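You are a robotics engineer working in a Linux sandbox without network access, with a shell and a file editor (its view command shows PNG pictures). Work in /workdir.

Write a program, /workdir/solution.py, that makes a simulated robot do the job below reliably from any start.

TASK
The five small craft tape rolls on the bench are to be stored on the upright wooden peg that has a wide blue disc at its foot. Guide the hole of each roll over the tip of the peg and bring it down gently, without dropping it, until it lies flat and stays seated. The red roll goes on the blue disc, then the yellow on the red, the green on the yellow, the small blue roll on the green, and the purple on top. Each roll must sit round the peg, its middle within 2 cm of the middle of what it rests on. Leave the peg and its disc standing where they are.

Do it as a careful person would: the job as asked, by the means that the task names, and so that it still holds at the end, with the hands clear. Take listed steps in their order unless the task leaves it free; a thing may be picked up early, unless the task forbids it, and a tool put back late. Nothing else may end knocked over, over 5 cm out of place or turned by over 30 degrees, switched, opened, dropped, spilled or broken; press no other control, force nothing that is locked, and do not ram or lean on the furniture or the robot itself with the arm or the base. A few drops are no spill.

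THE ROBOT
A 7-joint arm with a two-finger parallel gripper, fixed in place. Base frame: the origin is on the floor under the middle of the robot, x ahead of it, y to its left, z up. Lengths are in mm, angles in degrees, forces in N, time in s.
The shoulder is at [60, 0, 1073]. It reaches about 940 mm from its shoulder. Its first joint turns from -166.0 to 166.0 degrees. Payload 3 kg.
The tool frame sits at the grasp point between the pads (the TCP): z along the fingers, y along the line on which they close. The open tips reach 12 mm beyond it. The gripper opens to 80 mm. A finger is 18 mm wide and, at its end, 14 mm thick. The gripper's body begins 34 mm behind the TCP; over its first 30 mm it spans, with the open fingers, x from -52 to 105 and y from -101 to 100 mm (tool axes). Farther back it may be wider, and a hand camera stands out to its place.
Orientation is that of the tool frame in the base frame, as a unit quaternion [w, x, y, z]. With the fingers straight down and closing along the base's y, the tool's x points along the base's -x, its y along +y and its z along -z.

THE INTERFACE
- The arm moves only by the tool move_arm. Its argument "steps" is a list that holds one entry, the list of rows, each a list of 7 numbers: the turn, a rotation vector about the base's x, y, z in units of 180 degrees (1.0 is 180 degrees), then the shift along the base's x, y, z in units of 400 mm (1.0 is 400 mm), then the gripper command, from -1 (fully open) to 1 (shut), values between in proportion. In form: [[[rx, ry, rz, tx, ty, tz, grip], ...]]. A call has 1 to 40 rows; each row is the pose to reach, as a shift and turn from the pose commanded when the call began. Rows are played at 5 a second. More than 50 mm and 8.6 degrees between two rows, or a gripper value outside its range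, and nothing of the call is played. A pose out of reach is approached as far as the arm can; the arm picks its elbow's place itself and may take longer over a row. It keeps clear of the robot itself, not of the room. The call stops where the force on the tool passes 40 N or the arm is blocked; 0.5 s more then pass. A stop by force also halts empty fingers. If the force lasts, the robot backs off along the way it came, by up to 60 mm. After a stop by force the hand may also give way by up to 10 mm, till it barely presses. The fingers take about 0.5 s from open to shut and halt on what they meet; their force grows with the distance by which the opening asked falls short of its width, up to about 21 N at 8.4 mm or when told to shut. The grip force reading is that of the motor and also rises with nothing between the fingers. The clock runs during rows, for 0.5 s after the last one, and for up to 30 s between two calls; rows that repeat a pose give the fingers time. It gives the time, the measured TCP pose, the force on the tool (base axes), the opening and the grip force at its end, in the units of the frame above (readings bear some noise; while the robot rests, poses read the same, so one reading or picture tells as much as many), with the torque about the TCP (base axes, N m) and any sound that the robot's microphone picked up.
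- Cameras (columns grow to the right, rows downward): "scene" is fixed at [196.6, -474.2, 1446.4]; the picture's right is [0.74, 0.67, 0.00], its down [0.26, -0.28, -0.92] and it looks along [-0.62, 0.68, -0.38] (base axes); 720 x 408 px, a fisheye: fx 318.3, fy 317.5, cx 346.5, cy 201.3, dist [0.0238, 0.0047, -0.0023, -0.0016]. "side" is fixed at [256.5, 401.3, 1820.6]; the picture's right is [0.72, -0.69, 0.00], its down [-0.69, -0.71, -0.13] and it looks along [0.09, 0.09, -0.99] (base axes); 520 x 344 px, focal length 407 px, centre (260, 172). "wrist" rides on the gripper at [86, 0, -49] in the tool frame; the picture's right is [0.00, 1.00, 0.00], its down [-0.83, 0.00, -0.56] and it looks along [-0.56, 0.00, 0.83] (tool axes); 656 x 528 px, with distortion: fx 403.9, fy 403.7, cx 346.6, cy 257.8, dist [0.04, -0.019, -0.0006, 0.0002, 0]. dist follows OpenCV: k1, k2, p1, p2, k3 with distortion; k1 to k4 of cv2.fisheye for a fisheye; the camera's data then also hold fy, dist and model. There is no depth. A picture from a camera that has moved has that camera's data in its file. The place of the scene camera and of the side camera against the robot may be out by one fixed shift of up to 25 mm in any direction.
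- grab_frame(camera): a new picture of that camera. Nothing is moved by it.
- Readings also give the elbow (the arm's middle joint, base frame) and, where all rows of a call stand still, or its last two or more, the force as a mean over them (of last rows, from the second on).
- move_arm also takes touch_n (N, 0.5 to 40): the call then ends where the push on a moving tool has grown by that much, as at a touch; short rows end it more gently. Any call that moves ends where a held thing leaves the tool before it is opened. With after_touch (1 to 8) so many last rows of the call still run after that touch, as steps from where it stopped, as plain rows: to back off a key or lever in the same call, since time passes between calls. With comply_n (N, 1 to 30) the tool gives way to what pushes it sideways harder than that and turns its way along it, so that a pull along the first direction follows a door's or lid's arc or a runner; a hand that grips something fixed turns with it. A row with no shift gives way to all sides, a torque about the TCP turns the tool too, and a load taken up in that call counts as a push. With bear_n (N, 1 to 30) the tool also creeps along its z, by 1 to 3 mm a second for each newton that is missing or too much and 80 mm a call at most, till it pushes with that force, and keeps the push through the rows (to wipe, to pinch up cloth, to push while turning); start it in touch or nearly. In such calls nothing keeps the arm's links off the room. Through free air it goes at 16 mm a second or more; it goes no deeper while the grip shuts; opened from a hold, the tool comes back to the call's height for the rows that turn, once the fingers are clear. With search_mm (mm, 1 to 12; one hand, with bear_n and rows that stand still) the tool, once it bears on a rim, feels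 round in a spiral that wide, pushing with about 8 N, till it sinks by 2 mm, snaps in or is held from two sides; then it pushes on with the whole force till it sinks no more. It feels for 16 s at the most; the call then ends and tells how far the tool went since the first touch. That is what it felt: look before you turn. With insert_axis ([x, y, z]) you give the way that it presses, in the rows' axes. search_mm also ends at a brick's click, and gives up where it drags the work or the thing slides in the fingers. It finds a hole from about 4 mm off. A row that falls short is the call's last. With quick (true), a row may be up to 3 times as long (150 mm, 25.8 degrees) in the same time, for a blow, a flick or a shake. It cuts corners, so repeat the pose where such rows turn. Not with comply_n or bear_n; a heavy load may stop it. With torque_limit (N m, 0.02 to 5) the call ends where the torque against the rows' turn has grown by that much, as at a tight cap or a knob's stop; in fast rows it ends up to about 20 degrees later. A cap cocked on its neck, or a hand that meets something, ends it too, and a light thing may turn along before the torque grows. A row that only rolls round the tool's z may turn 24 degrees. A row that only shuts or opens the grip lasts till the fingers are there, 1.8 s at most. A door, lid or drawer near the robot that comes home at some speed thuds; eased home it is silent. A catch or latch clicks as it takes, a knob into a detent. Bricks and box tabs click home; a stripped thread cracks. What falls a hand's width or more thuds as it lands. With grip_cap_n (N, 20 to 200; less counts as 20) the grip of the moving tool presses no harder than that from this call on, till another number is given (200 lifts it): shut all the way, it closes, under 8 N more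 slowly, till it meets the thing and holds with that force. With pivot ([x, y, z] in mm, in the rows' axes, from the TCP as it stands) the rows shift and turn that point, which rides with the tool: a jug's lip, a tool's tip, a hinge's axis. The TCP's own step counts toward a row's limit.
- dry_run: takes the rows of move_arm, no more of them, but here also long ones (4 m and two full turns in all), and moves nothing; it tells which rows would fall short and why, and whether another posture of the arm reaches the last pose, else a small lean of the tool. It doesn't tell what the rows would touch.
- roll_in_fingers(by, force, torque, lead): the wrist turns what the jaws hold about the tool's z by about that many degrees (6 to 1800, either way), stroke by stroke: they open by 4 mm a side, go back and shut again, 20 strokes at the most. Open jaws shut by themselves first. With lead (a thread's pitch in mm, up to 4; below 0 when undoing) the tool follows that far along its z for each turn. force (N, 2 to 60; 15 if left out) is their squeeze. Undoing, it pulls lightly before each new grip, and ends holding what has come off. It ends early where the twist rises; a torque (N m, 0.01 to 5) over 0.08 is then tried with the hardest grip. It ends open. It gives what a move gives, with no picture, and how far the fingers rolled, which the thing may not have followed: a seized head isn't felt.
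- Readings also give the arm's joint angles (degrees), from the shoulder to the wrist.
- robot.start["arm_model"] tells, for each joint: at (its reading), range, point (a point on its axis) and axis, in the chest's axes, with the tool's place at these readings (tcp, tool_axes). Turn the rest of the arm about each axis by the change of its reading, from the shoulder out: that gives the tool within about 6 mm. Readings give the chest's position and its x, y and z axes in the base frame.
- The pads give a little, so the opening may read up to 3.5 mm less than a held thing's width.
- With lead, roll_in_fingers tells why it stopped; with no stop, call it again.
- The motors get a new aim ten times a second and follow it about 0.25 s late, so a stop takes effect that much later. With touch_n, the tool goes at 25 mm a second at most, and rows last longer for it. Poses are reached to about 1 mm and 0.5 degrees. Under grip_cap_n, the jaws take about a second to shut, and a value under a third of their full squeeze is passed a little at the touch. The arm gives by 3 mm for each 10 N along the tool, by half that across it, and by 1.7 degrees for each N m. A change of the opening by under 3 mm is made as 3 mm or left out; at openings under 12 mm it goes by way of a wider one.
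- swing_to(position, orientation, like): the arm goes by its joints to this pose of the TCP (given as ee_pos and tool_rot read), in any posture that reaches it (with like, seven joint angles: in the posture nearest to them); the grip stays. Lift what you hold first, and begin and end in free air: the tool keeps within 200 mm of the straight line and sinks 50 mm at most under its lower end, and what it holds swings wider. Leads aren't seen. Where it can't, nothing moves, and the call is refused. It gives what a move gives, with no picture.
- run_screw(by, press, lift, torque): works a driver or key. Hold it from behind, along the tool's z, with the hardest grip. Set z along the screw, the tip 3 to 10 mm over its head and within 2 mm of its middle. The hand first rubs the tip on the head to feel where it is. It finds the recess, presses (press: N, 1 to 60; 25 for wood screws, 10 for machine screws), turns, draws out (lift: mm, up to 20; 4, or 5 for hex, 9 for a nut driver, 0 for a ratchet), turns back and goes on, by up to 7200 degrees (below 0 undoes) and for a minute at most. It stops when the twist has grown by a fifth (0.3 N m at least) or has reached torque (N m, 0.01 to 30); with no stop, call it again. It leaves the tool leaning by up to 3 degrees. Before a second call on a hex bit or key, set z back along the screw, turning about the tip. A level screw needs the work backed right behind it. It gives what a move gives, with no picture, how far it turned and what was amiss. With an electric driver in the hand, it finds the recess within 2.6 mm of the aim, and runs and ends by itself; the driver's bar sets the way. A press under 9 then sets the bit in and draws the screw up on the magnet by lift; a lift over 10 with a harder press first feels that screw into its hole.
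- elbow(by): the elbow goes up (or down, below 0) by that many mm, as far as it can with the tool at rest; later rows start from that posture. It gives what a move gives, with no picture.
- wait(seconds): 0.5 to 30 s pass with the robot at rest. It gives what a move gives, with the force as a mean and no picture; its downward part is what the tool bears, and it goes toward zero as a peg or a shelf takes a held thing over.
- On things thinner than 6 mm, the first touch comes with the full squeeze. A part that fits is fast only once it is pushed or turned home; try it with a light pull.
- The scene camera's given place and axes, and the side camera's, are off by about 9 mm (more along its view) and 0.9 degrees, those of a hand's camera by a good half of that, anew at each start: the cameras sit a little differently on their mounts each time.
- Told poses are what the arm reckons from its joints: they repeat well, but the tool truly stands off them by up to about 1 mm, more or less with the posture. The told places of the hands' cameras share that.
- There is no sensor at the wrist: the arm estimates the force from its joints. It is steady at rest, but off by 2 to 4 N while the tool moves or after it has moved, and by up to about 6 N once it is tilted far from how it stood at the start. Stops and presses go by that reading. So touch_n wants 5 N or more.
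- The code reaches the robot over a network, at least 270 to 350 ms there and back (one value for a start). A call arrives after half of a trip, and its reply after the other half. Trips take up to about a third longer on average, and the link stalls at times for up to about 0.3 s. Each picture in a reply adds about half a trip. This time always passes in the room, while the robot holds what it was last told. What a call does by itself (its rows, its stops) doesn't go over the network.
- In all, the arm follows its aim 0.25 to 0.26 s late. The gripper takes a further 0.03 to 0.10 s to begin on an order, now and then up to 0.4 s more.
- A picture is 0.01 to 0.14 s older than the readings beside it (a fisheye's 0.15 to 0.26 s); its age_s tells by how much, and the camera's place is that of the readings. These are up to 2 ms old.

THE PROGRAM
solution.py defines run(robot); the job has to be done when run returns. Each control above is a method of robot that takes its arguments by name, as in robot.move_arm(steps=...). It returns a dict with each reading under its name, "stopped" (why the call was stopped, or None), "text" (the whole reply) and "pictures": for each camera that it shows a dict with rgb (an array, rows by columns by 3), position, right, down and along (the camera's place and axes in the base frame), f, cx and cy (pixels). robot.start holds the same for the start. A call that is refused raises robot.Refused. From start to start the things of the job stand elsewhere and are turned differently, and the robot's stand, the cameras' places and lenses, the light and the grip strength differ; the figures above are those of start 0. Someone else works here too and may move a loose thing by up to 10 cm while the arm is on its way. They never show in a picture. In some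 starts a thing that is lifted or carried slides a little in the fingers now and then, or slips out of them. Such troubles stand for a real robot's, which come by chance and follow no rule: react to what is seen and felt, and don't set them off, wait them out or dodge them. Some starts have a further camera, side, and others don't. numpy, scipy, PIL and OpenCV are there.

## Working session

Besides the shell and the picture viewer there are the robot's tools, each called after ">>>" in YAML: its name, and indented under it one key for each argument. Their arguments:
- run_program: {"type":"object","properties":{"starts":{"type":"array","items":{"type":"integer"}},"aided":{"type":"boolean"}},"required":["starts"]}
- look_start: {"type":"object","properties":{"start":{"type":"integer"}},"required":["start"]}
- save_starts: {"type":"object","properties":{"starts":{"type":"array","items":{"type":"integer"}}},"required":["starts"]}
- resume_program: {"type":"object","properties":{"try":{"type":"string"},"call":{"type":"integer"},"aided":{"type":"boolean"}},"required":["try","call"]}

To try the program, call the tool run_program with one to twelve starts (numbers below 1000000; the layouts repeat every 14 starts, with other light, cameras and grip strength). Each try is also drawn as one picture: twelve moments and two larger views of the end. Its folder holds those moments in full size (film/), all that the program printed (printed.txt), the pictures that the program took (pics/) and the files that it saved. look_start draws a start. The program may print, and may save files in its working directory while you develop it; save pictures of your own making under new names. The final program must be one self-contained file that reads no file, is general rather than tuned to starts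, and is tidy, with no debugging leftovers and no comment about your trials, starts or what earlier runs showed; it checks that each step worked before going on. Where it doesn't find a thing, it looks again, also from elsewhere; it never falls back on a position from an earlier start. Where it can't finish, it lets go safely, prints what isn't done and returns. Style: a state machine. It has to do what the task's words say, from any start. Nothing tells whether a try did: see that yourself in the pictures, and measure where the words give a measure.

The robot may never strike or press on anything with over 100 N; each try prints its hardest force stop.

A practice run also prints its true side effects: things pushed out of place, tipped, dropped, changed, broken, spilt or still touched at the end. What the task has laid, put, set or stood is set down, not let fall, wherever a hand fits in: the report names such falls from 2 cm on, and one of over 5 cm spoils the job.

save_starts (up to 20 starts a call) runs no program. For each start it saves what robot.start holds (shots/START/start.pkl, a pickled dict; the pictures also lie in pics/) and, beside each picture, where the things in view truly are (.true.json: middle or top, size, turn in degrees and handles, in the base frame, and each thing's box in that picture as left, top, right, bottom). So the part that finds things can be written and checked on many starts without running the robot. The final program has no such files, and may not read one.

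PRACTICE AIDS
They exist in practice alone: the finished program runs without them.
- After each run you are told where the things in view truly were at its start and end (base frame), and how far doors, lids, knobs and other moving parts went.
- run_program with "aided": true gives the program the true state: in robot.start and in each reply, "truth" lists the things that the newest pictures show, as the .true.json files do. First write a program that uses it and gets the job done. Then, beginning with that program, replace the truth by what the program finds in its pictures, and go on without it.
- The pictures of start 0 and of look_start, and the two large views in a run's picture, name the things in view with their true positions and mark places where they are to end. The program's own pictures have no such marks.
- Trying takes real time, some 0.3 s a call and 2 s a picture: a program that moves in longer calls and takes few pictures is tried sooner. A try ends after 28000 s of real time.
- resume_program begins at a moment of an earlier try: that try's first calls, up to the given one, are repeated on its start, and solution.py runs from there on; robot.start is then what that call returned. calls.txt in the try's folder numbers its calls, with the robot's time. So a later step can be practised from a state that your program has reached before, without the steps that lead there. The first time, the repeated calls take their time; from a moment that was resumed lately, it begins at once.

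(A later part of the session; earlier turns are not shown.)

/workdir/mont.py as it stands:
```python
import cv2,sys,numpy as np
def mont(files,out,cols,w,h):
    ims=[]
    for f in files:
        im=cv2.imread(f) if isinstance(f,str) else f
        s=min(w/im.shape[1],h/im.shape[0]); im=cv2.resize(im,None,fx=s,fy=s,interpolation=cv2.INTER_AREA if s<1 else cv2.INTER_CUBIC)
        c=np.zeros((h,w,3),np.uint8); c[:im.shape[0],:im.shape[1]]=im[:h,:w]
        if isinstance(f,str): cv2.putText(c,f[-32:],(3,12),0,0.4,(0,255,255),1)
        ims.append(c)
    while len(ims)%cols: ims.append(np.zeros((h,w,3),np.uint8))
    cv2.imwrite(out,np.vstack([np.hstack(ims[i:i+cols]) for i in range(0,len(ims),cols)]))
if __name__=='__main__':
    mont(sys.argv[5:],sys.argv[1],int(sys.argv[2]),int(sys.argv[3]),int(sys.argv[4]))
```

View /workdir/v/side.png

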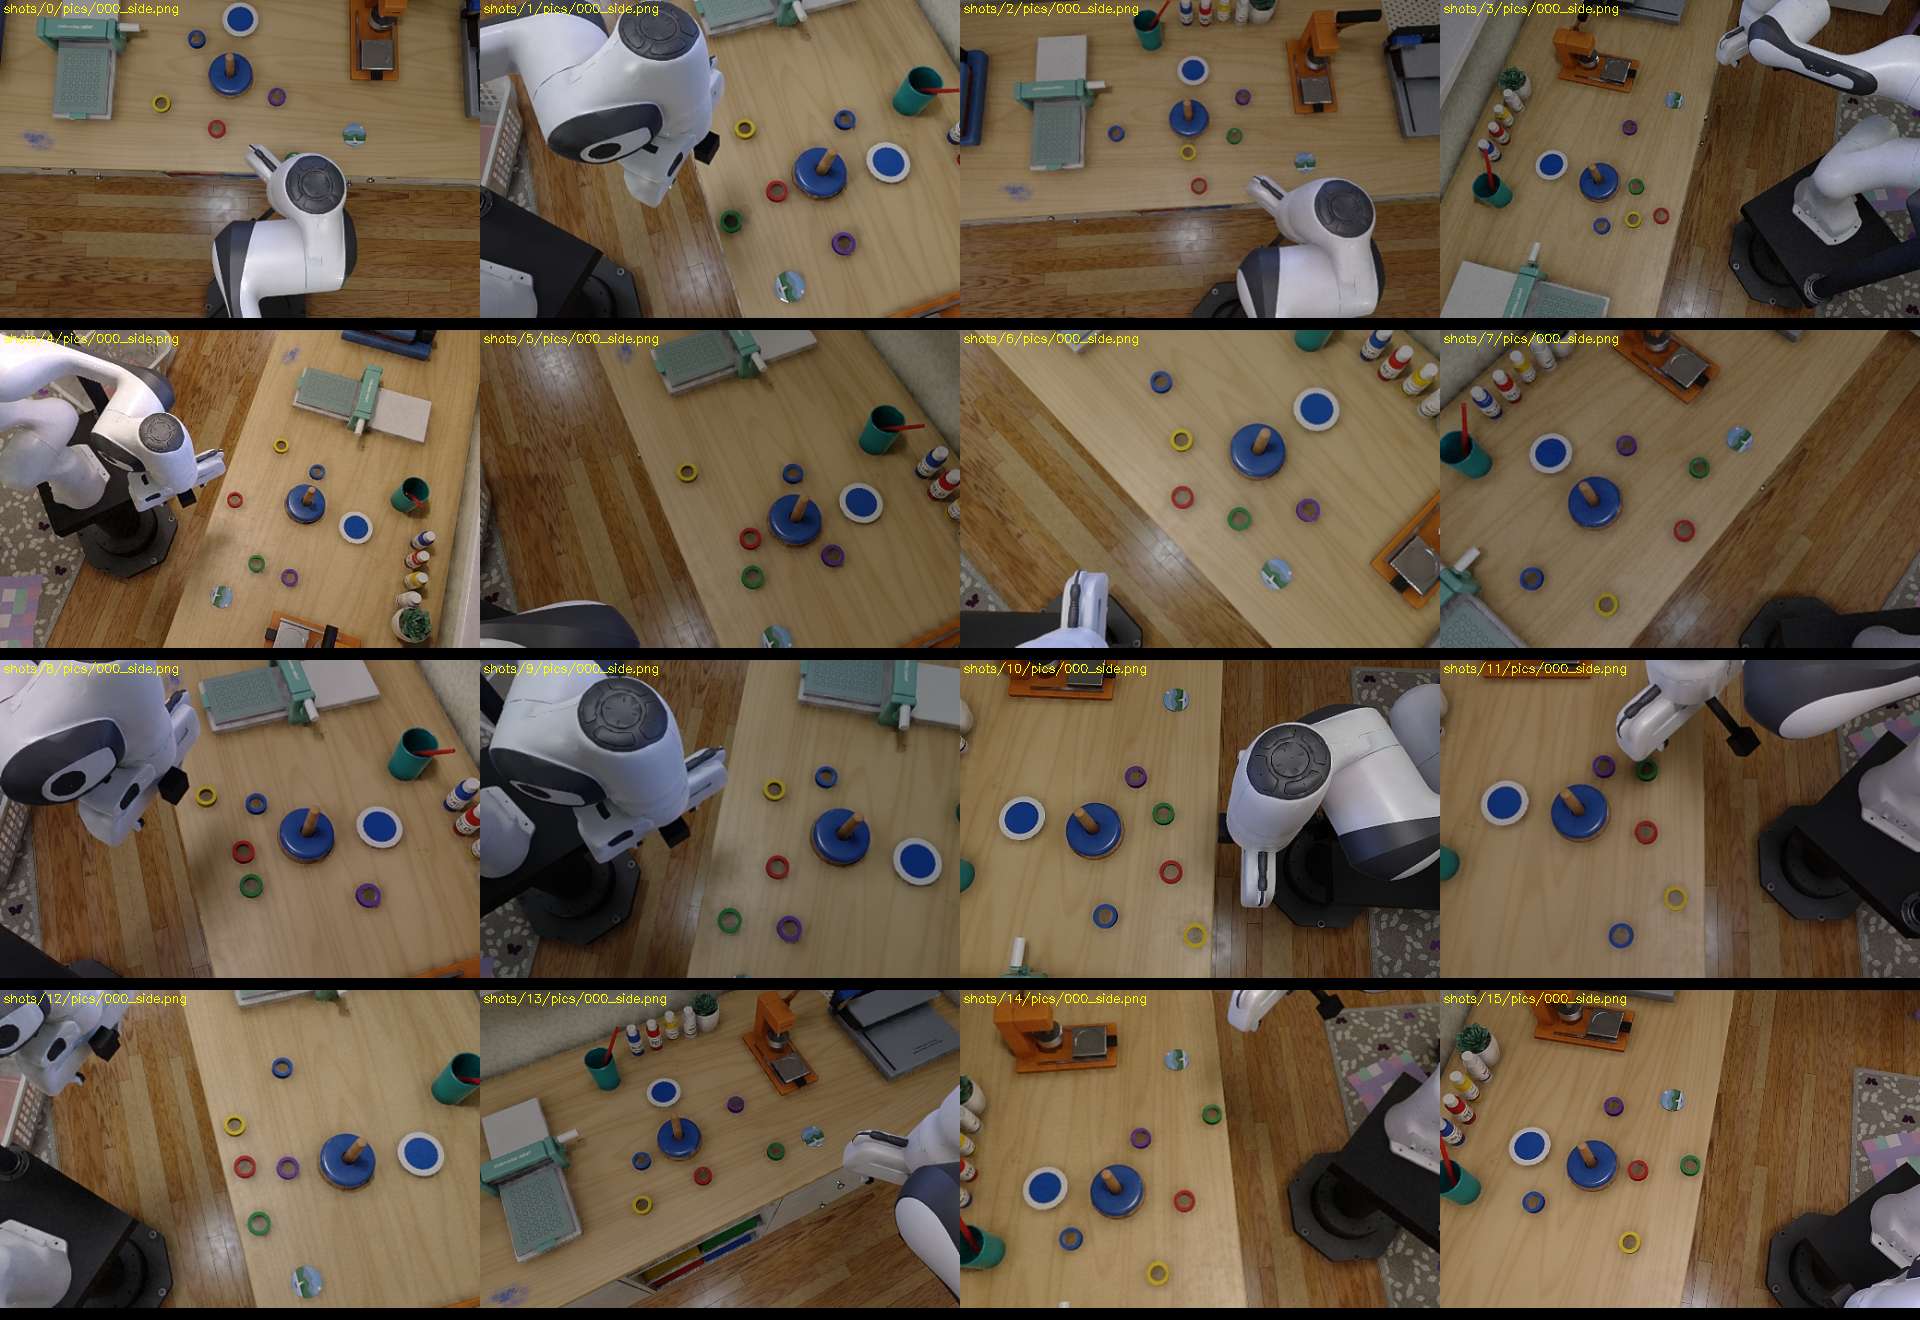

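View /workdir/v/wrist.png

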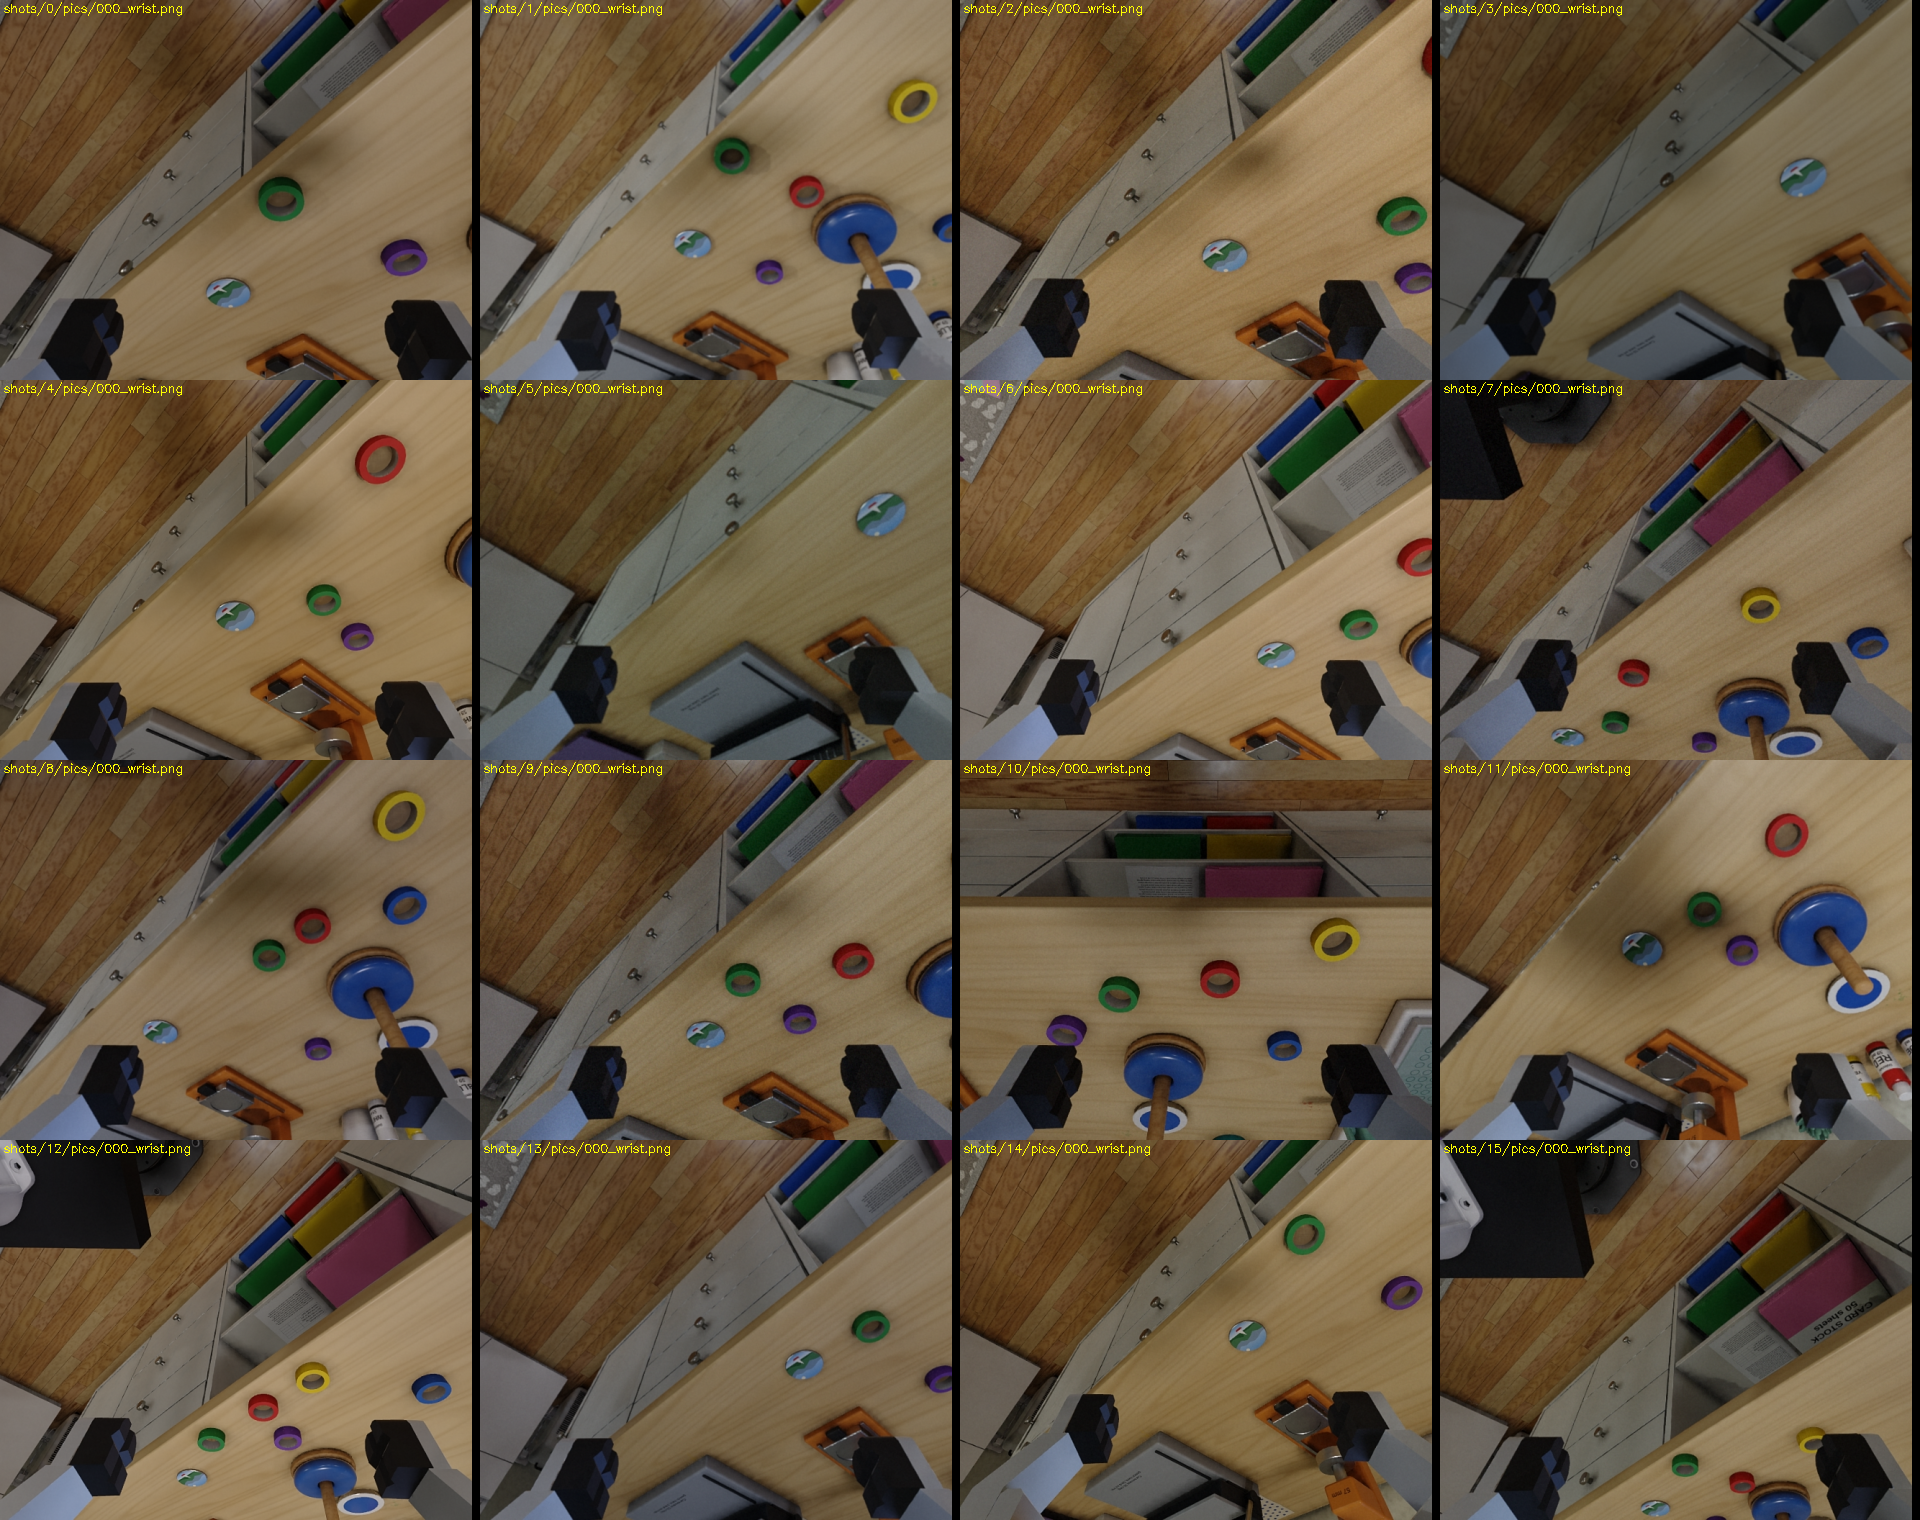

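View /workdir/v/scene.png

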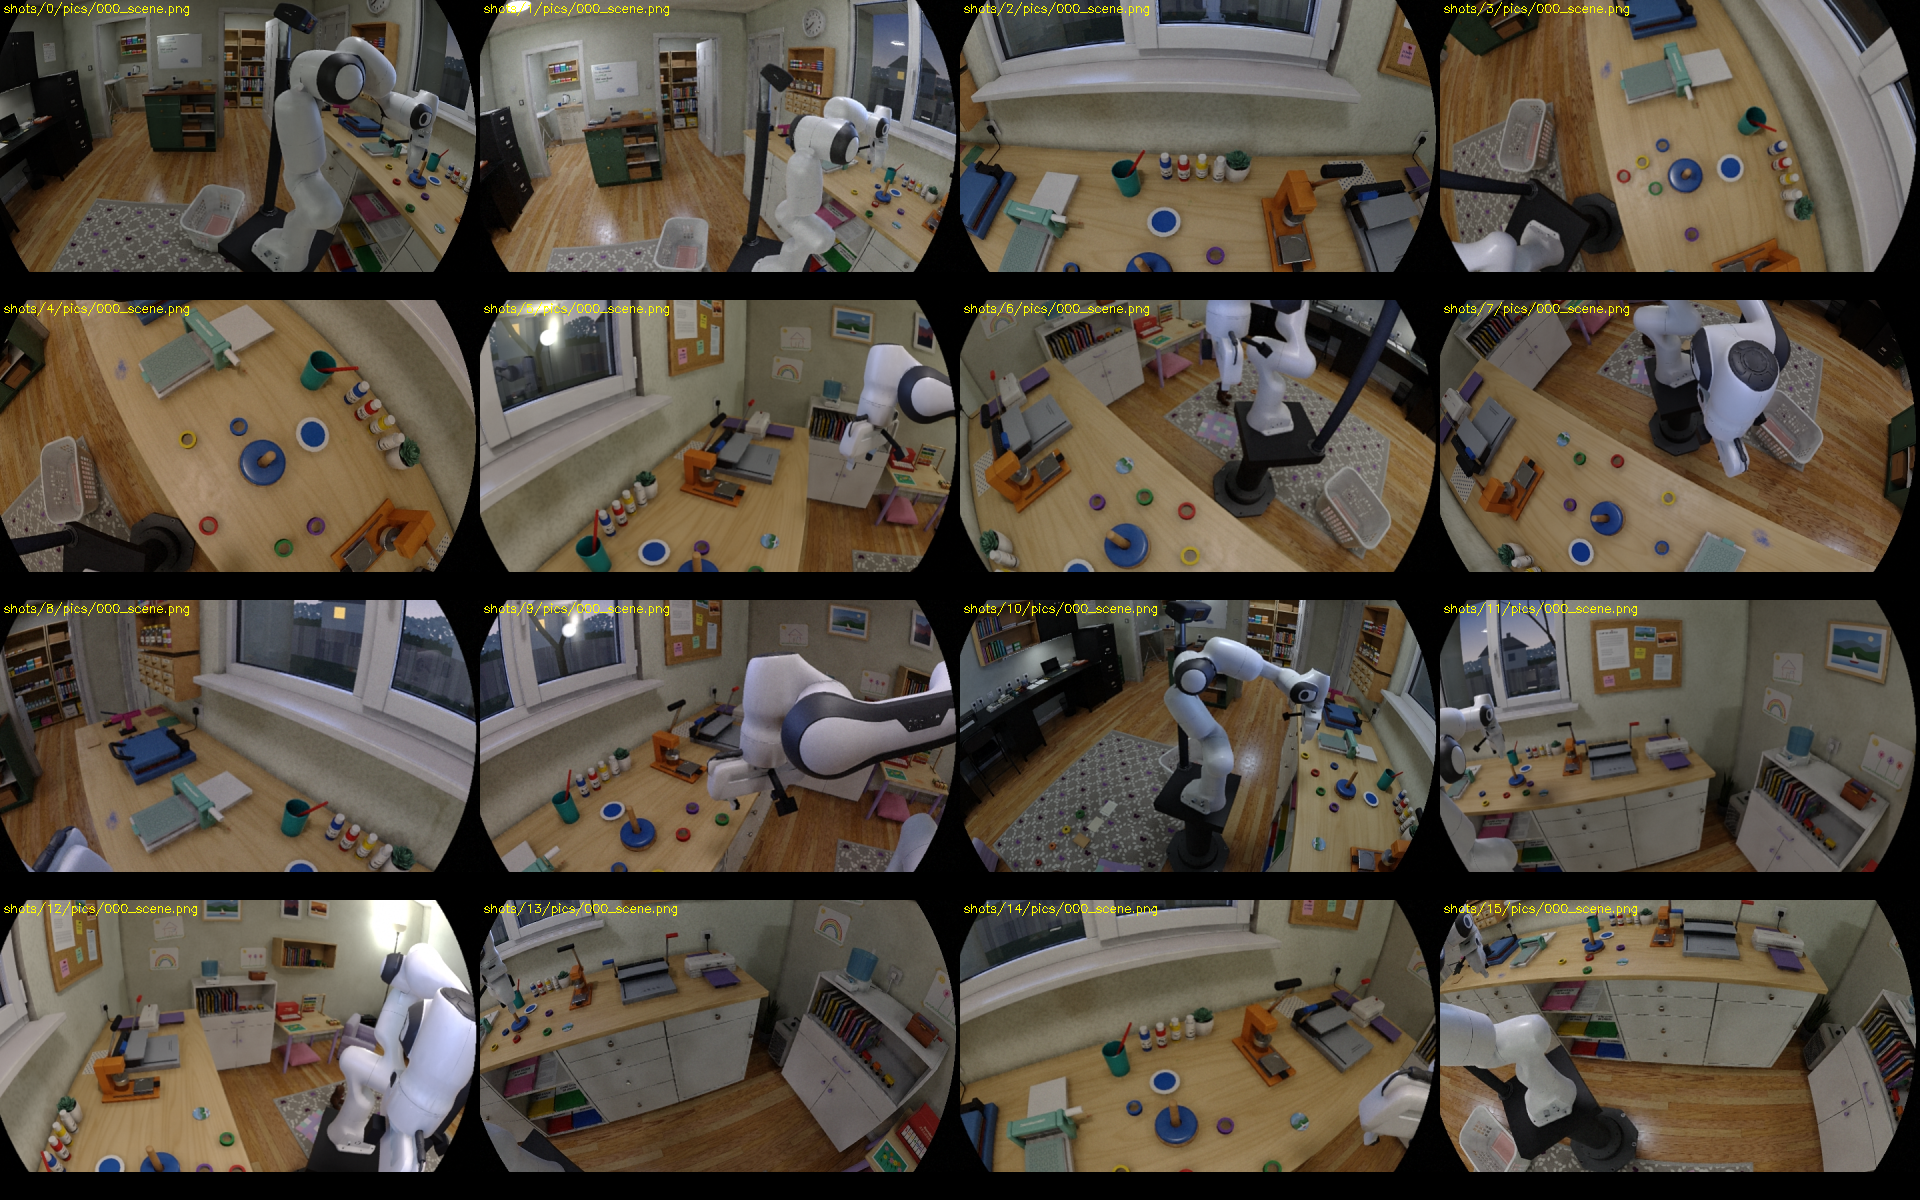

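```bash
cd /workdir; python3 -c "
import cv2
from mont import mont
a=cv2.imread('shots/11/pics/000_side.png')[0:150,170:380]
b=cv2.imread('shots/9/pics/000_scene.png')[180:340,320:500]
c=cv2.imread('shots/11/pics/000_wrist.png')[150:370,390:640]
d=cv2.imread('shots/8/pics/000_wrist.png')[20:260,400:656]
e=cv2.imread('shots/5/pics/000_scene.png')[130:280,520:700]
f=cv2.imread('shots/10/pics/000_wrist.png')[350:528,190:400]
mont([a,b,c,d,e,f],'v/z.png',3,560,480)
"
```

```text
(no output)
```

View /workdir/v/z.png

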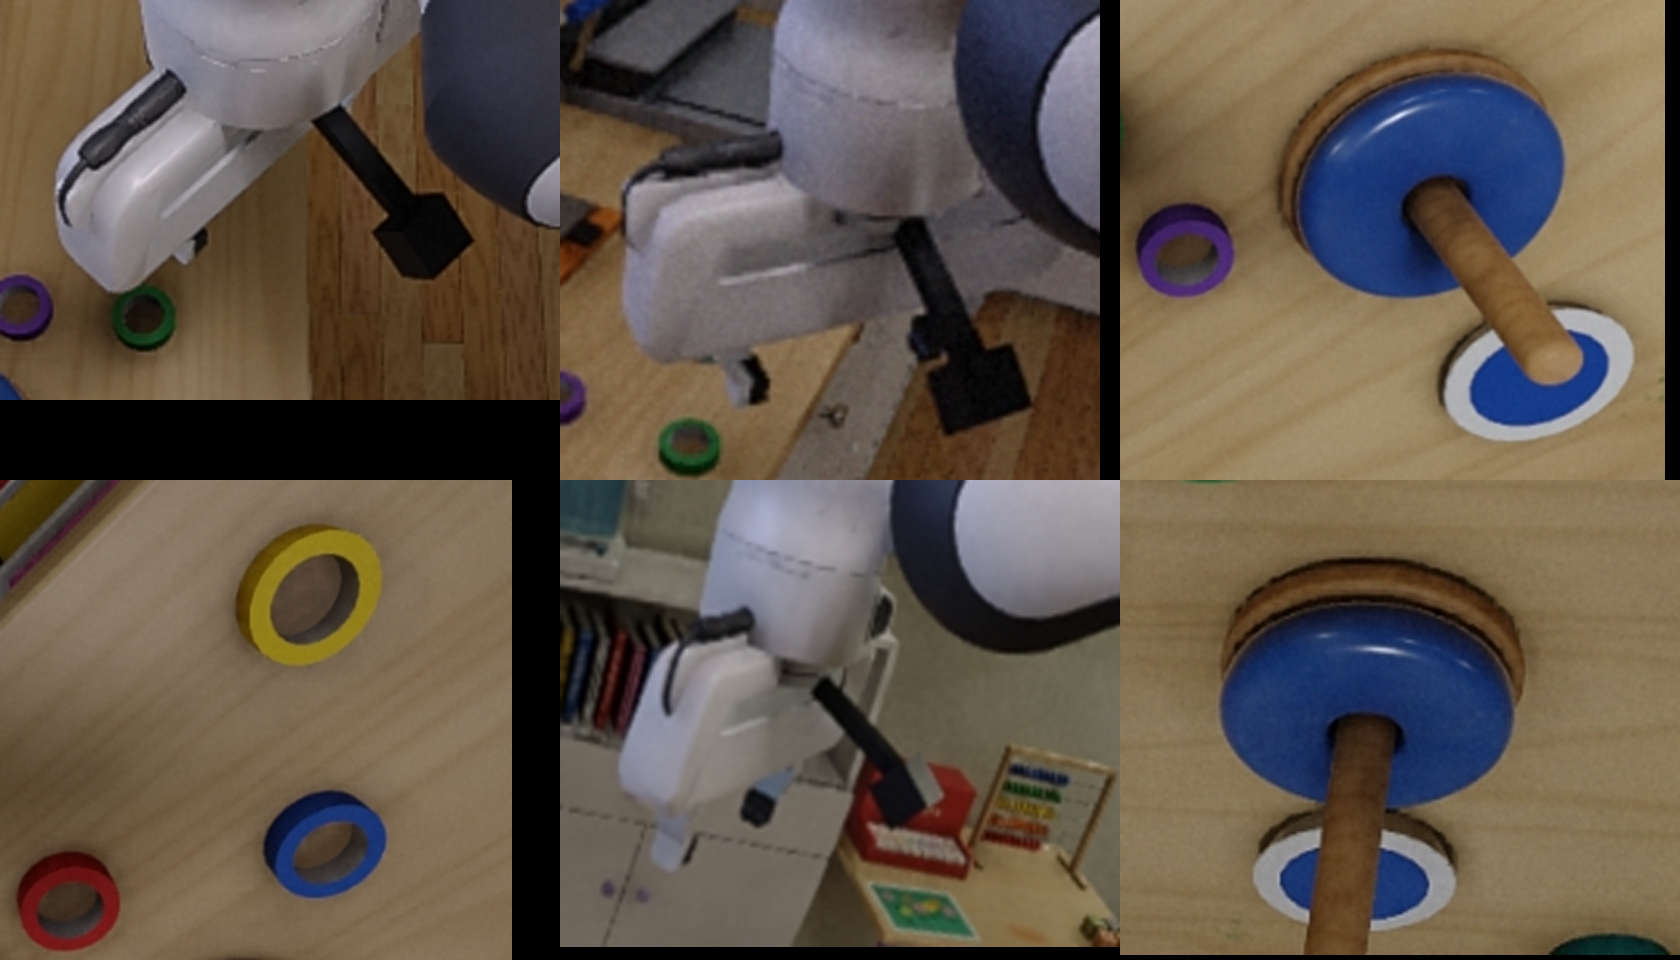

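```bash
cd /workdir; cat > kin.py <<'E'
import numpy as np,pickle
from scipy.spatial.transform import Rotation as Rot
M=pickle.load(open('shots/10/start.pkl','rb'))['arm_model']
at=np.radians(M['at']);P=np.array(M['point'])+[0,0,1073];A=np.array(M['axis']);A/=np.linalg.norm(A,axis=1)[:,None]
rng=np.radians(M['range']);T0=np.array(M['tcp'])+[0,0,1073];R0=np.array(M['tool_axes']).T
def rod(a,t):
    K=np.array([[0,-a[2],a[1]],[a[2],0,-a[0]],[-a[1],a[0],0]]);return np.eye(3)+np.sin(t)*K+(1-np.cos(t))*K@K
def fk(q):
    R=np.eye(3);t=np.zeros(3);ps=[];ax=[]
    for i in range(7):
        ps.append(R@P[i]+t);ax.append(R@A[i])
        Ri=rod(A[i],q[i]-at[i]);t=t+R@(P[i]-Ri@P[i]);R=R@Ri
    return R@T0+t,R@R0,np.array(ps),np.array(ax)
def ori(yaw,tilt):
    y,t=np.radians([yaw,tilt]);h=np.array([np.cos(y),np.sin(y),0]);u=np.array([0,0,1.])
    z=h*np.sin(t)-u*np.cos(t);x=h*np.cos(t)+u*np.sin(t)
    return np.c_[x,np.cross(z,x),z]
def ik(p,R,q,n=60):
    q=q.copy()
    for _ in range(n):
        t,Rq,ps,ax=fk(q)
        e=np.r_[(p-t)/300,Rot.from_matrix(R@Rq.T).as_rotvec()]
        if np.linalg.norm(e)<1e-3: break
        J=np.r_[np.cross(ax,t-ps).T/300,ax.T]
        dq=J.T@np.linalg.solve(J@J.T+1e-3*np.eye(6),e)
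        q=np.clip(q+dq/max(1,np.abs(dq).max()/.3),rng[:,0],rng[:,1])
    return q,np.linalg.norm(e)
if __name__=='__main__':
  for z in (914,942,1060):
   for r in (490,600,700,770,870):
    print('z',z,'r',r)
    for yaw in range(-150,181,30):
        R=ori(yaw,52);p=np.array([60+r,0,z])
        q7=(180-yaw+209)%360-209
        q,e=ik(p,R,np.radians([0,20,0,110,0,50,q7]))
        if e<2e-3:
            t,_,ps,_=fk(q);print('   yaw',yaw,np.degrees(q).round(),'wrist z',(ps[4,2]-900).round(),'margin',np.degrees(np.minimum(q-rng[:,0],rng[:,1]-q).min()).round())
E
python3 kin.py | head -120
```

```text
z 914 r 490
   yaw -150 [ 10.  32.  -3. 100. -17.  98. -18.] wrist z 208.0 margin 67.0
   yaw -120 [ 19.  24.  -6. 114. -33.  84. -31.] wrist z 201.0 margin 60.0
   yaw -90 [ 24.  15.  -9. 130. -53.  66. -39.] wrist z 196.0 margin 44.0
   yaw -60 [ 24.   6. -12. 142. -81.  48. -41.] wrist z 194.0 margin 32.0
   yaw -30 [  23.    2.  -20.  147. -121.   29.  -34.] wrist z 199.0 margin 27.0
   yaw 30 [-19.   2.  17. 147. 121.  29.  34.] wrist z 199.0 margin 27.0
   yaw 60 [-24.   6.  12. 142.  81.  48.  41.] wrist z 194.0 margin 32.0
   yaw 90 [-24.  15.   9. 130.  53.  66.  39.] wrist z 195.0 margin 44.0
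   yaw 120 [-19.  24.   6. 114.  33.  84.  31.] wrist z 201.0 margin 60.0
   yaw 150 [-10.  32.   3. 100.  17.  98.  18.] wrist z 208.0 margin 67.0
   yaw 180 [ -0.  35.  -0.  94.  -0. 103.   0.] wrist z 211.0 margin 64.0
z 914 r 600
   yaw -150 [ 10.  54.  -5.  62. -17. 113. -24.] wrist z 205.0 margin 45.0
   yaw -120 [ 18.  41.  -8.  86. -32.  91. -39.] wrist z 195.0 margin 58.0
   yaw -90 [ 25.  30. -13. 108. -49.  68. -48.] wrist z 188.0 margin 66.0
   yaw -60 [ 30.  21. -22. 123. -72.  42. -51.] wrist z 185.0 margin 51.0
   yaw -30 [  48.   25.  -49.  124. -114.   12.  -31.] wrist z 201.0 margin 45.0
   yaw 30 [-36.  21.  36. 125. 113.  17.  37.] wrist z 197.0 margin 49.0
   yaw 60 [-30.  21.  22. 123.  72.  42.  51.] wrist z 185.0 margin 51.0
   yaw 90 [-25.  30.  13. 108.  49.  68.  48.] wrist z 188.0 margin 66.0
   yaw 120 [-18.  41.   8.  86.  32.  91.  39.] wrist z 195.0 margin 58.0
   yaw 150 [-10.  54.   5.  62.  17. 113.  24.] wrist z 205.0 margin 45.0
   yaw 180 [ -0.  62.   0.  46.  -0. 124.   0.] wrist z 211.0 margin 37.0
z 914 r 700
   yaw -120 [ 15.  74. -12.  29. -29. 111. -54.] wrist z 182.0 margin 23.0
   yaw -90 [ 22.  46. -15.  82. -43.  72. -58.] wrist z 178.0 margin 53.0
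   yaw -60 [ 29.  36. -26. 103. -59.  40. -64.] wrist z 172.0 margin 63.0
   yaw -30 [ 51.  50. -62. 112. -56.  -8. -73.] wrist z 161.0 margin 25.0
   yaw 0 [  -0.   35.    0.  121.   -0.  -27. -180.] wrist z 72.0 margin 6.0
   yaw 30 [-44.  44.  54. 108.  81.  -1.  55.] wrist z 181.0 margin 32.0
   yaw 60 [-29.  36.  26. 103.  59.  40.  64.] wrist z 172.0 margin 55.0
   yaw 90 [-22.  46.  15.  82.  43.  72.  58.] wrist z 178.0 margin 53.0
   yaw 120 [-15.  74.  12.  28.  29. 111.  54.] wrist z 182.0 margin 22.0
z 914 r 770
   yaw -90 [ 19.  63. -15.  52. -38.  80. -68.] wrist z 167.0 margin 36.0
   yaw -60 [ 25.  47. -24.  85. -49.  42. -74.] wrist z 161.0 margin 52.0
   yaw -30 [ 37.  50. -47.  98. -43.   1. -91.] wrist z 140.0 margin 34.0
   yaw 0 [  -0.   43.    0.  104.    0.  -19. -180.] wrist z 72.0 margin 14.0
   yaw 30 [-32.  48.  42.  96.  57.   4.  81.] wrist z 152.0 margin 37.0
   yaw 60 [-25.  47.  24.  85.  49.  42.  74.] wrist z 161.0 margin 45.0
   yaw 90 [-19.  63.  15.  51.  38.  80.  68.] wrist z 167.0 margin 36.0
z 914 r 870
   yaw -60 [ 14.  76. -20.  32. -35.  59. -93.] wrist z 138.0 margin 23.0
   yaw -30 [  19.   62.  -30.   68.  -30.   15. -110.] wrist z 118.0 margin 37.0
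   yaw 0 [  -0.   58.    0.   74.    0.   -4. -180.] wrist z 72.0 margin 29.0
   yaw 30 [-16.  60.  25.  67.  38.  16. 105.] wrist z 123.0 margin 14.0
   yaw 60 [-14.  76.  20.  32.  35.  59.  93.] wrist z 138.0 margin 23.0
z 942 r 490
   yaw -150 [ 10.  29.  -3.  99. -17. 101. -18.] wrist z 235.0 margin 70.0
   yaw -120 [ 19.  21.  -5. 113. -33.  87. -32.] wrist z 228.0 margin 61.0
   yaw -90 [ 23.  11.  -8. 130. -53.  69. -41.] wrist z 222.0 margin 44.0
   yaw -60 [ 21.   2.  -9. 143. -79.  49. -45.] wrist z 218.0 margin 31.0
   yaw -30 [  15.   -2.  -13.  148. -116.   28.  -41.] wrist z 222.0 margin 26.0
   yaw 30 [-14.  -2.  12. 148. 116.  28.  41.] wrist z 222.0 margin 26.0
   yaw 60 [-21.   2.   9. 143.  79.  49.  45.] wrist z 218.0 margin 31.0
   yaw 90 [-23.  11.   8. 130.  53.  69.  41.] wrist z 222.0 margin 44.0
   yaw 120 [-19.  21.   5. 113.  33.  87.  32.] wrist z 228.0 margin 61.0
   yaw 150 [-10.  29.   3.  99.  17. 101.  18.] wrist z 235.0 margin 70.0
   yaw 180 [ -0.  32.  -0.  93.  -0. 106.   0.] wrist z 239.0 margin 67.0
z 942 r 600
   yaw -150 [ 10.  52.  -5.  61. -17. 115. -25.] wrist z 232.0 margin 47.0
   yaw -120 [ 18.  39.  -8.  85. -32.  94. -40.] wrist z 222.0 margin 60.0
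   yaw -90 [ 24.  27. -12. 108. -49.  70. -50.] wrist z 214.0 margin 66.0
   yaw -60 [ 28.  18. -19. 123. -72.  45. -54.] wrist z 210.0 margin 51.0
   yaw -30 [  38.   17.  -39.  127. -108.   17.  -44.] wrist z 219.0 margin 47.0
   yaw 30 [-30.  15.  30. 127. 108.  19.  45.] wrist z 218.0 margin 47.0
   yaw 60 [-28.  18.  19. 123.  72.  45.  54.] wrist z 210.0 margin 51.0
   yaw 90 [-24.  27.  12. 108.  49.  70.  50.] wrist z 214.0 margin 66.0
   yaw 120 [-18.  39.   8.  85.  32.  94.  40.] wrist z 222.0 margin 60.0
   yaw 150 [-10.  52.   5.  61.  17. 115.  25.] wrist z 232.0 margin 47.0
   yaw 180 [ -0.  61.   0.  43.  -0. 128.   0.] wrist z 239.0 margin 37.0
z 942 r 700
   yaw -120 [ 18.  74. -22.  26. -21. 113. -58.] wrist z 206.0 margin 20.0
   yaw -90 [ 22.  43. -14.  82. -43.  74. -60.] wrist z 204.0 margin 56.0
   yaw -60 [ 28.  33. -24. 103. -59.  42. -66.] wrist z 198.0 margin 66.0
   yaw -30 [ 48.  42. -57. 111. -67.  -2. -70.] wrist z 193.0 margin 31.0
   yaw 0 [  -0.   31.    0.  122.    0.  -25. -180.] wrist z 100.0 margin 8.0
   yaw 30 [-38.  35.  45. 109.  82.   6.  62.] wrist z 202.0 margin 39.0
   yaw 60 [-28.  33.  24. 103.  59.  42.  66.] wrist z 198.0 margin 53.0
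   yaw 90 [-22.  43.  14.  82.  43.  74.  60.] wrist z 204.0 margin 56.0
   yaw 120 [-18.  74.  23.  26.  20. 113.  58.] wrist z 206.0 margin 20.0
z 942 r 770
   yaw -90 [ 19.  61. -15.  52. -38.  82. -69.] wrist z 194.0 margin 38.0
   yaw -60 [ 25.  44. -23.  85. -50.  44. -75.] wrist z 187.0 margin 55.0
   yaw -30 [ 35.  45. -44.  99. -47.   4. -91.] wrist z 168.0 margin 37.0
   yaw 0 [  -0.   39.    0.  106.    0.  -17. -180.] wrist z 100.0 margin 16.0
   yaw 30 [-30.  43.  38.  97.  58.   7.  84.] wrist z 177.0 margin 35.0
   yaw 60 [-25.  44.  23.  85.  50.  44.  75.] wrist z 187.0 margin 44.0
   yaw 90 [-19.  61.  15.  52.  38.  82.  69.] wrist z 194.0 margin 38.0
z 942 r 870
   yaw -60 [ 14.  73. -19.  35. -36.  59. -94.] wrist z 165.0 margin 26.0
   yaw -30 [  18.   58.  -28.   69.  -32.   16. -111.] wrist z 145.0 margin 41.0
   yaw 0 [  -0.   55.    0.   75.    0.   -2. -180.] wrist z 100.0 margin 29.0
   yaw 30 [-15.  57.  23.  68.  39.  18. 107.] wrist z 149.0 margin 12.0
   yaw 60 [-14.  73.  19.  35.  35.  59.  94.] wrist z 165.0 margin 25.0
z 1060 r 490
   yaw -150 [ 10.  22.  -2.  93. -18. 114. -22.] wrist z 352.0 margin 65.0
   yaw -120 [ 18.  12.  -3. 108. -34.  99. -39.] wrist z 342.0 margin 66.0
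   yaw -90 [ 20.  -0.  -3. 126. -50.  80. -52.] wrist z 330.0 margin 48.0
   yaw -60 [ 13. -12.  -0. 142. -67.  55. -64.] wrist z 318.0 margin 32.0
   yaw -30 [ -6. -19.   6. 150. -87.  21. -73.] wrist z 308.0 margin 24.0
   yaw 0 [   0.  -15.   -0.  163.    0.  -20. -180.] wrist z 218.0 margin 11.0
   yaw 30 [  2. -19.  -2. 150.  88.  23.  73.] wrist z 308.0 margin 24.0
   yaw 60 [-13. -12.   0. 142.  67.  55.  64.] wrist z 318.0 margin 32.0
   yaw 90 [-20.  -0.   3. 126.  50.  80.  52.] wrist z 330.0 margin 48.0
   yaw 120 [-18.  12.   3. 108.  34.  99.  39.] wrist z 342.0 margin 66.0
   yaw 150 [-10.  22.   2.  93.  18. 114.  22.] wrist z 352.0 margin 65.0
   yaw 180 [ -0.  26.   0.  86.  -0. 120.   0.] wrist z 357.0 margin 59.0
z 1060 r 600
   yaw -150 [ 10.  49.  -5.  48. -20. 130. -30.] wrist z 347.0 margin 42.0
   yaw -120 [ 18.  32.  -6.  80. -34. 105. -47.] wrist z 335.0 margin 67.0
   yaw -90 [ 22.  17.  -8. 104. -49.  80. -58.] wrist z 324.0 margin 70.0
   yaw -60 [ 20.   5. -10. 122. -65.  54. -68.] wrist z 314.0 margin 52.0
   yaw -30 [ 12.  -0. -12. 130. -85.  23. -75.] wrist z 305.0 margin 44.0
   yaw 0 [  -0.    2.    0.  143.   -0.  -17. -180.] wrist z 218.0 margin 16.0
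   yaw 30 [-11.  -0.  11. 130.  85.  23.  75.] wrist z 305.0 margin 44.0
   yaw 60 [-20.   5.  10. 122.  65.  54.  68.] wrist z 314.0 margin 51.0
   yaw 90 [-22.  17.   8. 104.  49.  80.  58.] wrist z 324.0 margin 61.0
   yaw 120 [-18.  32.   6.  80.  34. 105.  47.] wrist z 335.0 margin 67.0
```

```bash
cd /workdir; cat > base.py <<'E'
import numpy as np, pickle
from scipy.spatial.transform import Rotation as Rot
def ori(yaw,tilt):
    y,t=np.radians([yaw,tilt]);h=np.array([np.cos(y),np.sin(y),0]);u=np.array([0,0,1.])
    z=h*np.sin(t)-u*np.cos(t);x=h*np.cos(t)+u*np.sin(t)
    return np.c_[x,np.cross(z,x),z]
class Arm:
    def __init__(s,robot):
        s.robot=robot;s.take(robot.start);s.cp,s.cR=s.p.copy(),s.R.copy();s.g=-1
    def take(s,r):
        s.r=r;s.p=np.array(r['ee_pos'],float);w,x,y,z=r['tool_rot'];s.R=Rot.from_quat([x,y,z,w]).as_matrix()
    def go(s,p=None,R=None,g=None,step=40,turn=7,hold=0,**kw):
        p=s.cp if p is None else np.array(p,float);R=s.cR if R is None else R
        if g is not None:s.g=g
        d=p-s.cp;v=Rot.from_matrix(R@s.cR.T).as_rotvec()
        n=int(max(1,np.ceil(np.linalg.norm(d)/step),np.ceil(np.degrees(np.linalg.norm(v))/turn)))
        rows=[[*map(float,v*k/n/np.pi),*map(float,d*k/n/400),s.g] for k in list(range(1,n+1))+[n]*hold]
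        r=s.robot.move_arm(steps=[rows],**kw);s.take(r)
        if r['stopped']: s.cp,s.cR=s.p.copy(),s.R.copy()
        else: s.cp,s.cR=p,R
        print('go',p.round(1),'err',(s.p-p).round(1),np.degrees(Rot.from_matrix(s.R@R.T).as_rotvec()).round(2),'F',r['contact_force'],'w',r['gripper_width'],r['finger_force'],'q',r['joint angles'],'t',r['clock'],r['stopped'],list(r.get('pictures',{})))
        return r
E
cat base.py > solution.py; cat >> solution.py <<'E'
def run(robot):
    a=Arm(robot)
    r=a.go([490,-110,1050],ori(-105,0));print(r['text'],r.keys())
    for t in (0,30,45,50,55,60,65,70):
        a.go([490,-110,955 if t>50 else 935],ori(-105,t),g=-0.2)
        r=a.go([490,-110,900],step=2,touch_n=5)
        print('TILT',t,a.p)
        if t==0: print(r['text'])
        if t in (55,):
            robot.grab_frame(camera='scene');robot.grab_frame(camera='wrist')
        a.go([490,-110,960])
    print(robot.dry_run(steps=[[[0,0,0,1.5,0,0.2,-1]]]))
E
```

```text
(no output)
```

>>> run_program:
  starts: [10]
  aided: true

```text
start 10: the program ran to its end; ended at 56 s after 28 calls; force stops 0; side effects: none; picture: runs/002_start10/film.png
truly, at the start (base frame, mm): craft tape roll middle [525.0, 194.0, 908.0], turned -99.0 degrees; blue ring middle [680.0, 120.0, 924.0], turned 180.0 degrees; craft tape roll middle [472.0, 310.0, 908.0], turned -102.0 degrees; craft tape roll middle [548.0, 77.0, 907.0], turned 96.0 degrees; craft tape roll middle [642.0, 283.0, 908.0], turned 152.0 degrees; craft tape roll middle [611.0, 0.0, 908.0], turned -88.0 degrees; stacking rings middle [680.0, 120.0, 967.0], turned -180.0 degrees; embossing roller pattern flap middle [647.0, 480.0, 938.0], turned to -0.0 degrees (shut 0.0, open 110.0);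 embossing roller platform middle [650.0, 480.0, 929.0], slid to 0.0 (shut 0.0, open 220.0); badge blank middle [540.0, -190.0, 902.0], turned -90.0 degrees
truly, at the end (base frame, mm): craft tape roll middle [525.0, 194.0, 908.0], turned -99.0 degrees; blue ring middle [680.0, 120.0, 924.0], turned 180.0 degrees; craft tape roll middle [472.0, 310.0, 908.0], turned -102.0 degrees; craft tape roll middle [548.0, 77.0, 907.0], turned 96.0 degrees; craft tape roll middle [642.0, 283.0, 908.0], turned 152.0 degrees; craft tape roll middle [611.0, 0.0, 908.0], turned -88.0 degrees; badge blank middle [540.0, -190.0, 902.0], turned -90.0 degrees; badge press die middle [736.0, -240.0, 922.0], slid to 0.0 (shut 0.0, open 80.0); stacking rings middle [680.0, 120.0, 967.0], turned -180.0 degrees; badge press ram middle [820.0, -240.0, 965.0], slid to -0.0 (shut 0.0, open 25.0); badge press middle [795.0, -240.0, 975.0], turned -90.0 degrees; binding chest top drawer middle [686.0, -370.0, 779.0], slid to 0.0 (shut 0.0, open 432.0); badge press lever middle [804.0, -258.0, 1144.0], turned to -0.0 degrees (shut 0.0, open 60.0); blue paint dish middle [830.0, 100.0, 906.0], turned -180.0 degrees; garden plan pages middle [600.0, 92.0, 616.0], turned -91.0 degrees; binding chest second drawer middle [681.0, -370.0, 647.0], slid to 0.0 (shut 0.0, open 432.0)
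truly, parts that move: embossing roller pattern flap turns from 0 (shut) to 110 (open) degrees: -0 at the start, -0 to -0 on the way, -0 at the end; embossing roller platform slides from 0 (shut) to 220 (open) mm: 0 at the start, 0 to 0 on the way, 0 at the end; badge press die slides from 0 (shut) to 80 (open) mm: 0 at the start, 0 to 0 on the way, 0 at the end; badge press lever turns from 0 (shut) to 60 (open) degrees: -0 at the start, -0 to -0 on the way, -0 at the end; badge press ram slides from 0 (shut) to 25 (open) mm: -0 at the start, -0 to -0 on the way, -0 at the end; binding chest top drawer slides from 0 (shut) to 432 (open) mm: 0 at the start, 0 to 0 on the way, 0 at the end; binding chest second drawer slides from 0 (shut) to 432 (open) mm: 0 at the start, 0 to 0 on the way, 0 at the end
4.0, 908.0], 'size': [44.0, 44.0, 15.0], 'yaw': -99.0, 'tilt': 0, 'foot_top_z': [900.0, 915.0]}, {'name': 'blue ring', 'centre': [680.0, 120.0, 924.0], 'size': [108.0, 103.0, 22.0], 'yaw': 180.0, 'tilt': 0, 'foot_top_z': [913.0, 934.0]}, {'name': 'craft tape roll', 'centre': [472.0, 310.0, 908.0], 'size': [44.0, 44.0, 15.0], 'yaw': -102.0, 'tilt': 0, 'foot_top_z': [900.0, 915.0]}, {'name': 'craft tape roll', 'centre': [548.0, 77.0, 907.0], 'size': [44.0, 44.0, 15.0], 'yaw': 96.0, 'tilt': 0, 'foot_top_z': [900.0, 915.0]}, {'name': 'craft tape roll', 'centre': [642.0, 283.0, 908.0], 'size': [44.0, 44.0, 15.0], 'yaw': 152.0, 'tilt': 0, 'foot_top_z': [900.0, 915.0]}, {'name': 'craft tape roll', 'centre': [611.0, 0.0, 908.0], 'size': [44.0, 44.0, 15.0], 'yaw': -88.0, 'tilt': 0, 'foot_top_z': [900.0, 915.0]}, {'name': 'badge blank', 'centre': [540.0, -190.0, 902.0], 'size': [58.0, 58.0, 4.0], 'yaw': -90.0, 'tilt': 0, 'foot_top_z': [900.0, 904.0]}, {'name': 'badge press die', 'centre':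 [736.0, -240.0, 922.0], 'handles': [[685.0, -240.0, 923.0]], 'moves': 'slides', 'axis': [1.0, 0.0, 0.0], 'now': 0.0, 'shut_open': [0.0, 80.0]}, {'name': 'stacking rings', 'centre': [680.0, 120.0, 967.0], 'size': [115.0, 115.0, 135.0], 'yaw': -180.0, 'tilt': 0, 'foot_top_z': [900.0, 1035.0]}, {'name': 'badge press ram', 'centre': [820.0, -240.0, 965.0], 'moves': 'slides', 'axis': [0.0, 0.0, -1.0], 'now': -0.0, 'shut_open': [0.0, 25.0]}, {'name': 'badge press', 'centre': [795.0, -240.0, 975.0], 'size': [120.0, 230.0, 150.0], 'yaw': -90.0, 'tilt': 0, 'foot_top_z': [900.0, 1050.0]}, {'name': 'binding chest top drawer', 'centre': [686.0, -370.0, 779.0], 'handles': [[459.0, -370.0, 802.0]], 'moves': 'slides', 'axis': [-1.0, 0.0, 0.0], 'now': 0.0, 'shut_open': [0.0, 432.0]}, {'name': 'badge press lever', 'centre': [804.0, -258.0, 1144.0], 'handles': [[780.0, -240.0, 1190.0]], 'moves': 'turns', 'axis': [0.0, -1.0, 0.0], 'pivot': [860.0, -240.0, 1035.0], 'now': -0.0, 'shut_open': [0.0, 60.0]}, {'name': 'blue paint dish', 'centre': [830.0, 100.0, 906.0], 'size': [92.0, 92.0, 12.0], 'yaw': -180.0, 'tilt': 0, 'foot_top_z': [900.0, 912.0]}, {'name': 'garden plan pages', 'centre': [600.0, 92.0, 616.0], 'size': [140.0, 216.0, 1.0], 'yaw': -91.0, 'tilt': 0, 'foot_top_z': [616.0, 617.0]}, {'name': 'binding chest second drawer', 'centre': [681.0, -370.0, 647.0], 'handles': [[459.0, -370.0, 674.0]], 'moves': 'slides', 'axis': [-1.0, 0.0, 0.0], 'now': 0.0, 'shut_open': [0.0, 432.0]}], 'pictures': {}}
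```

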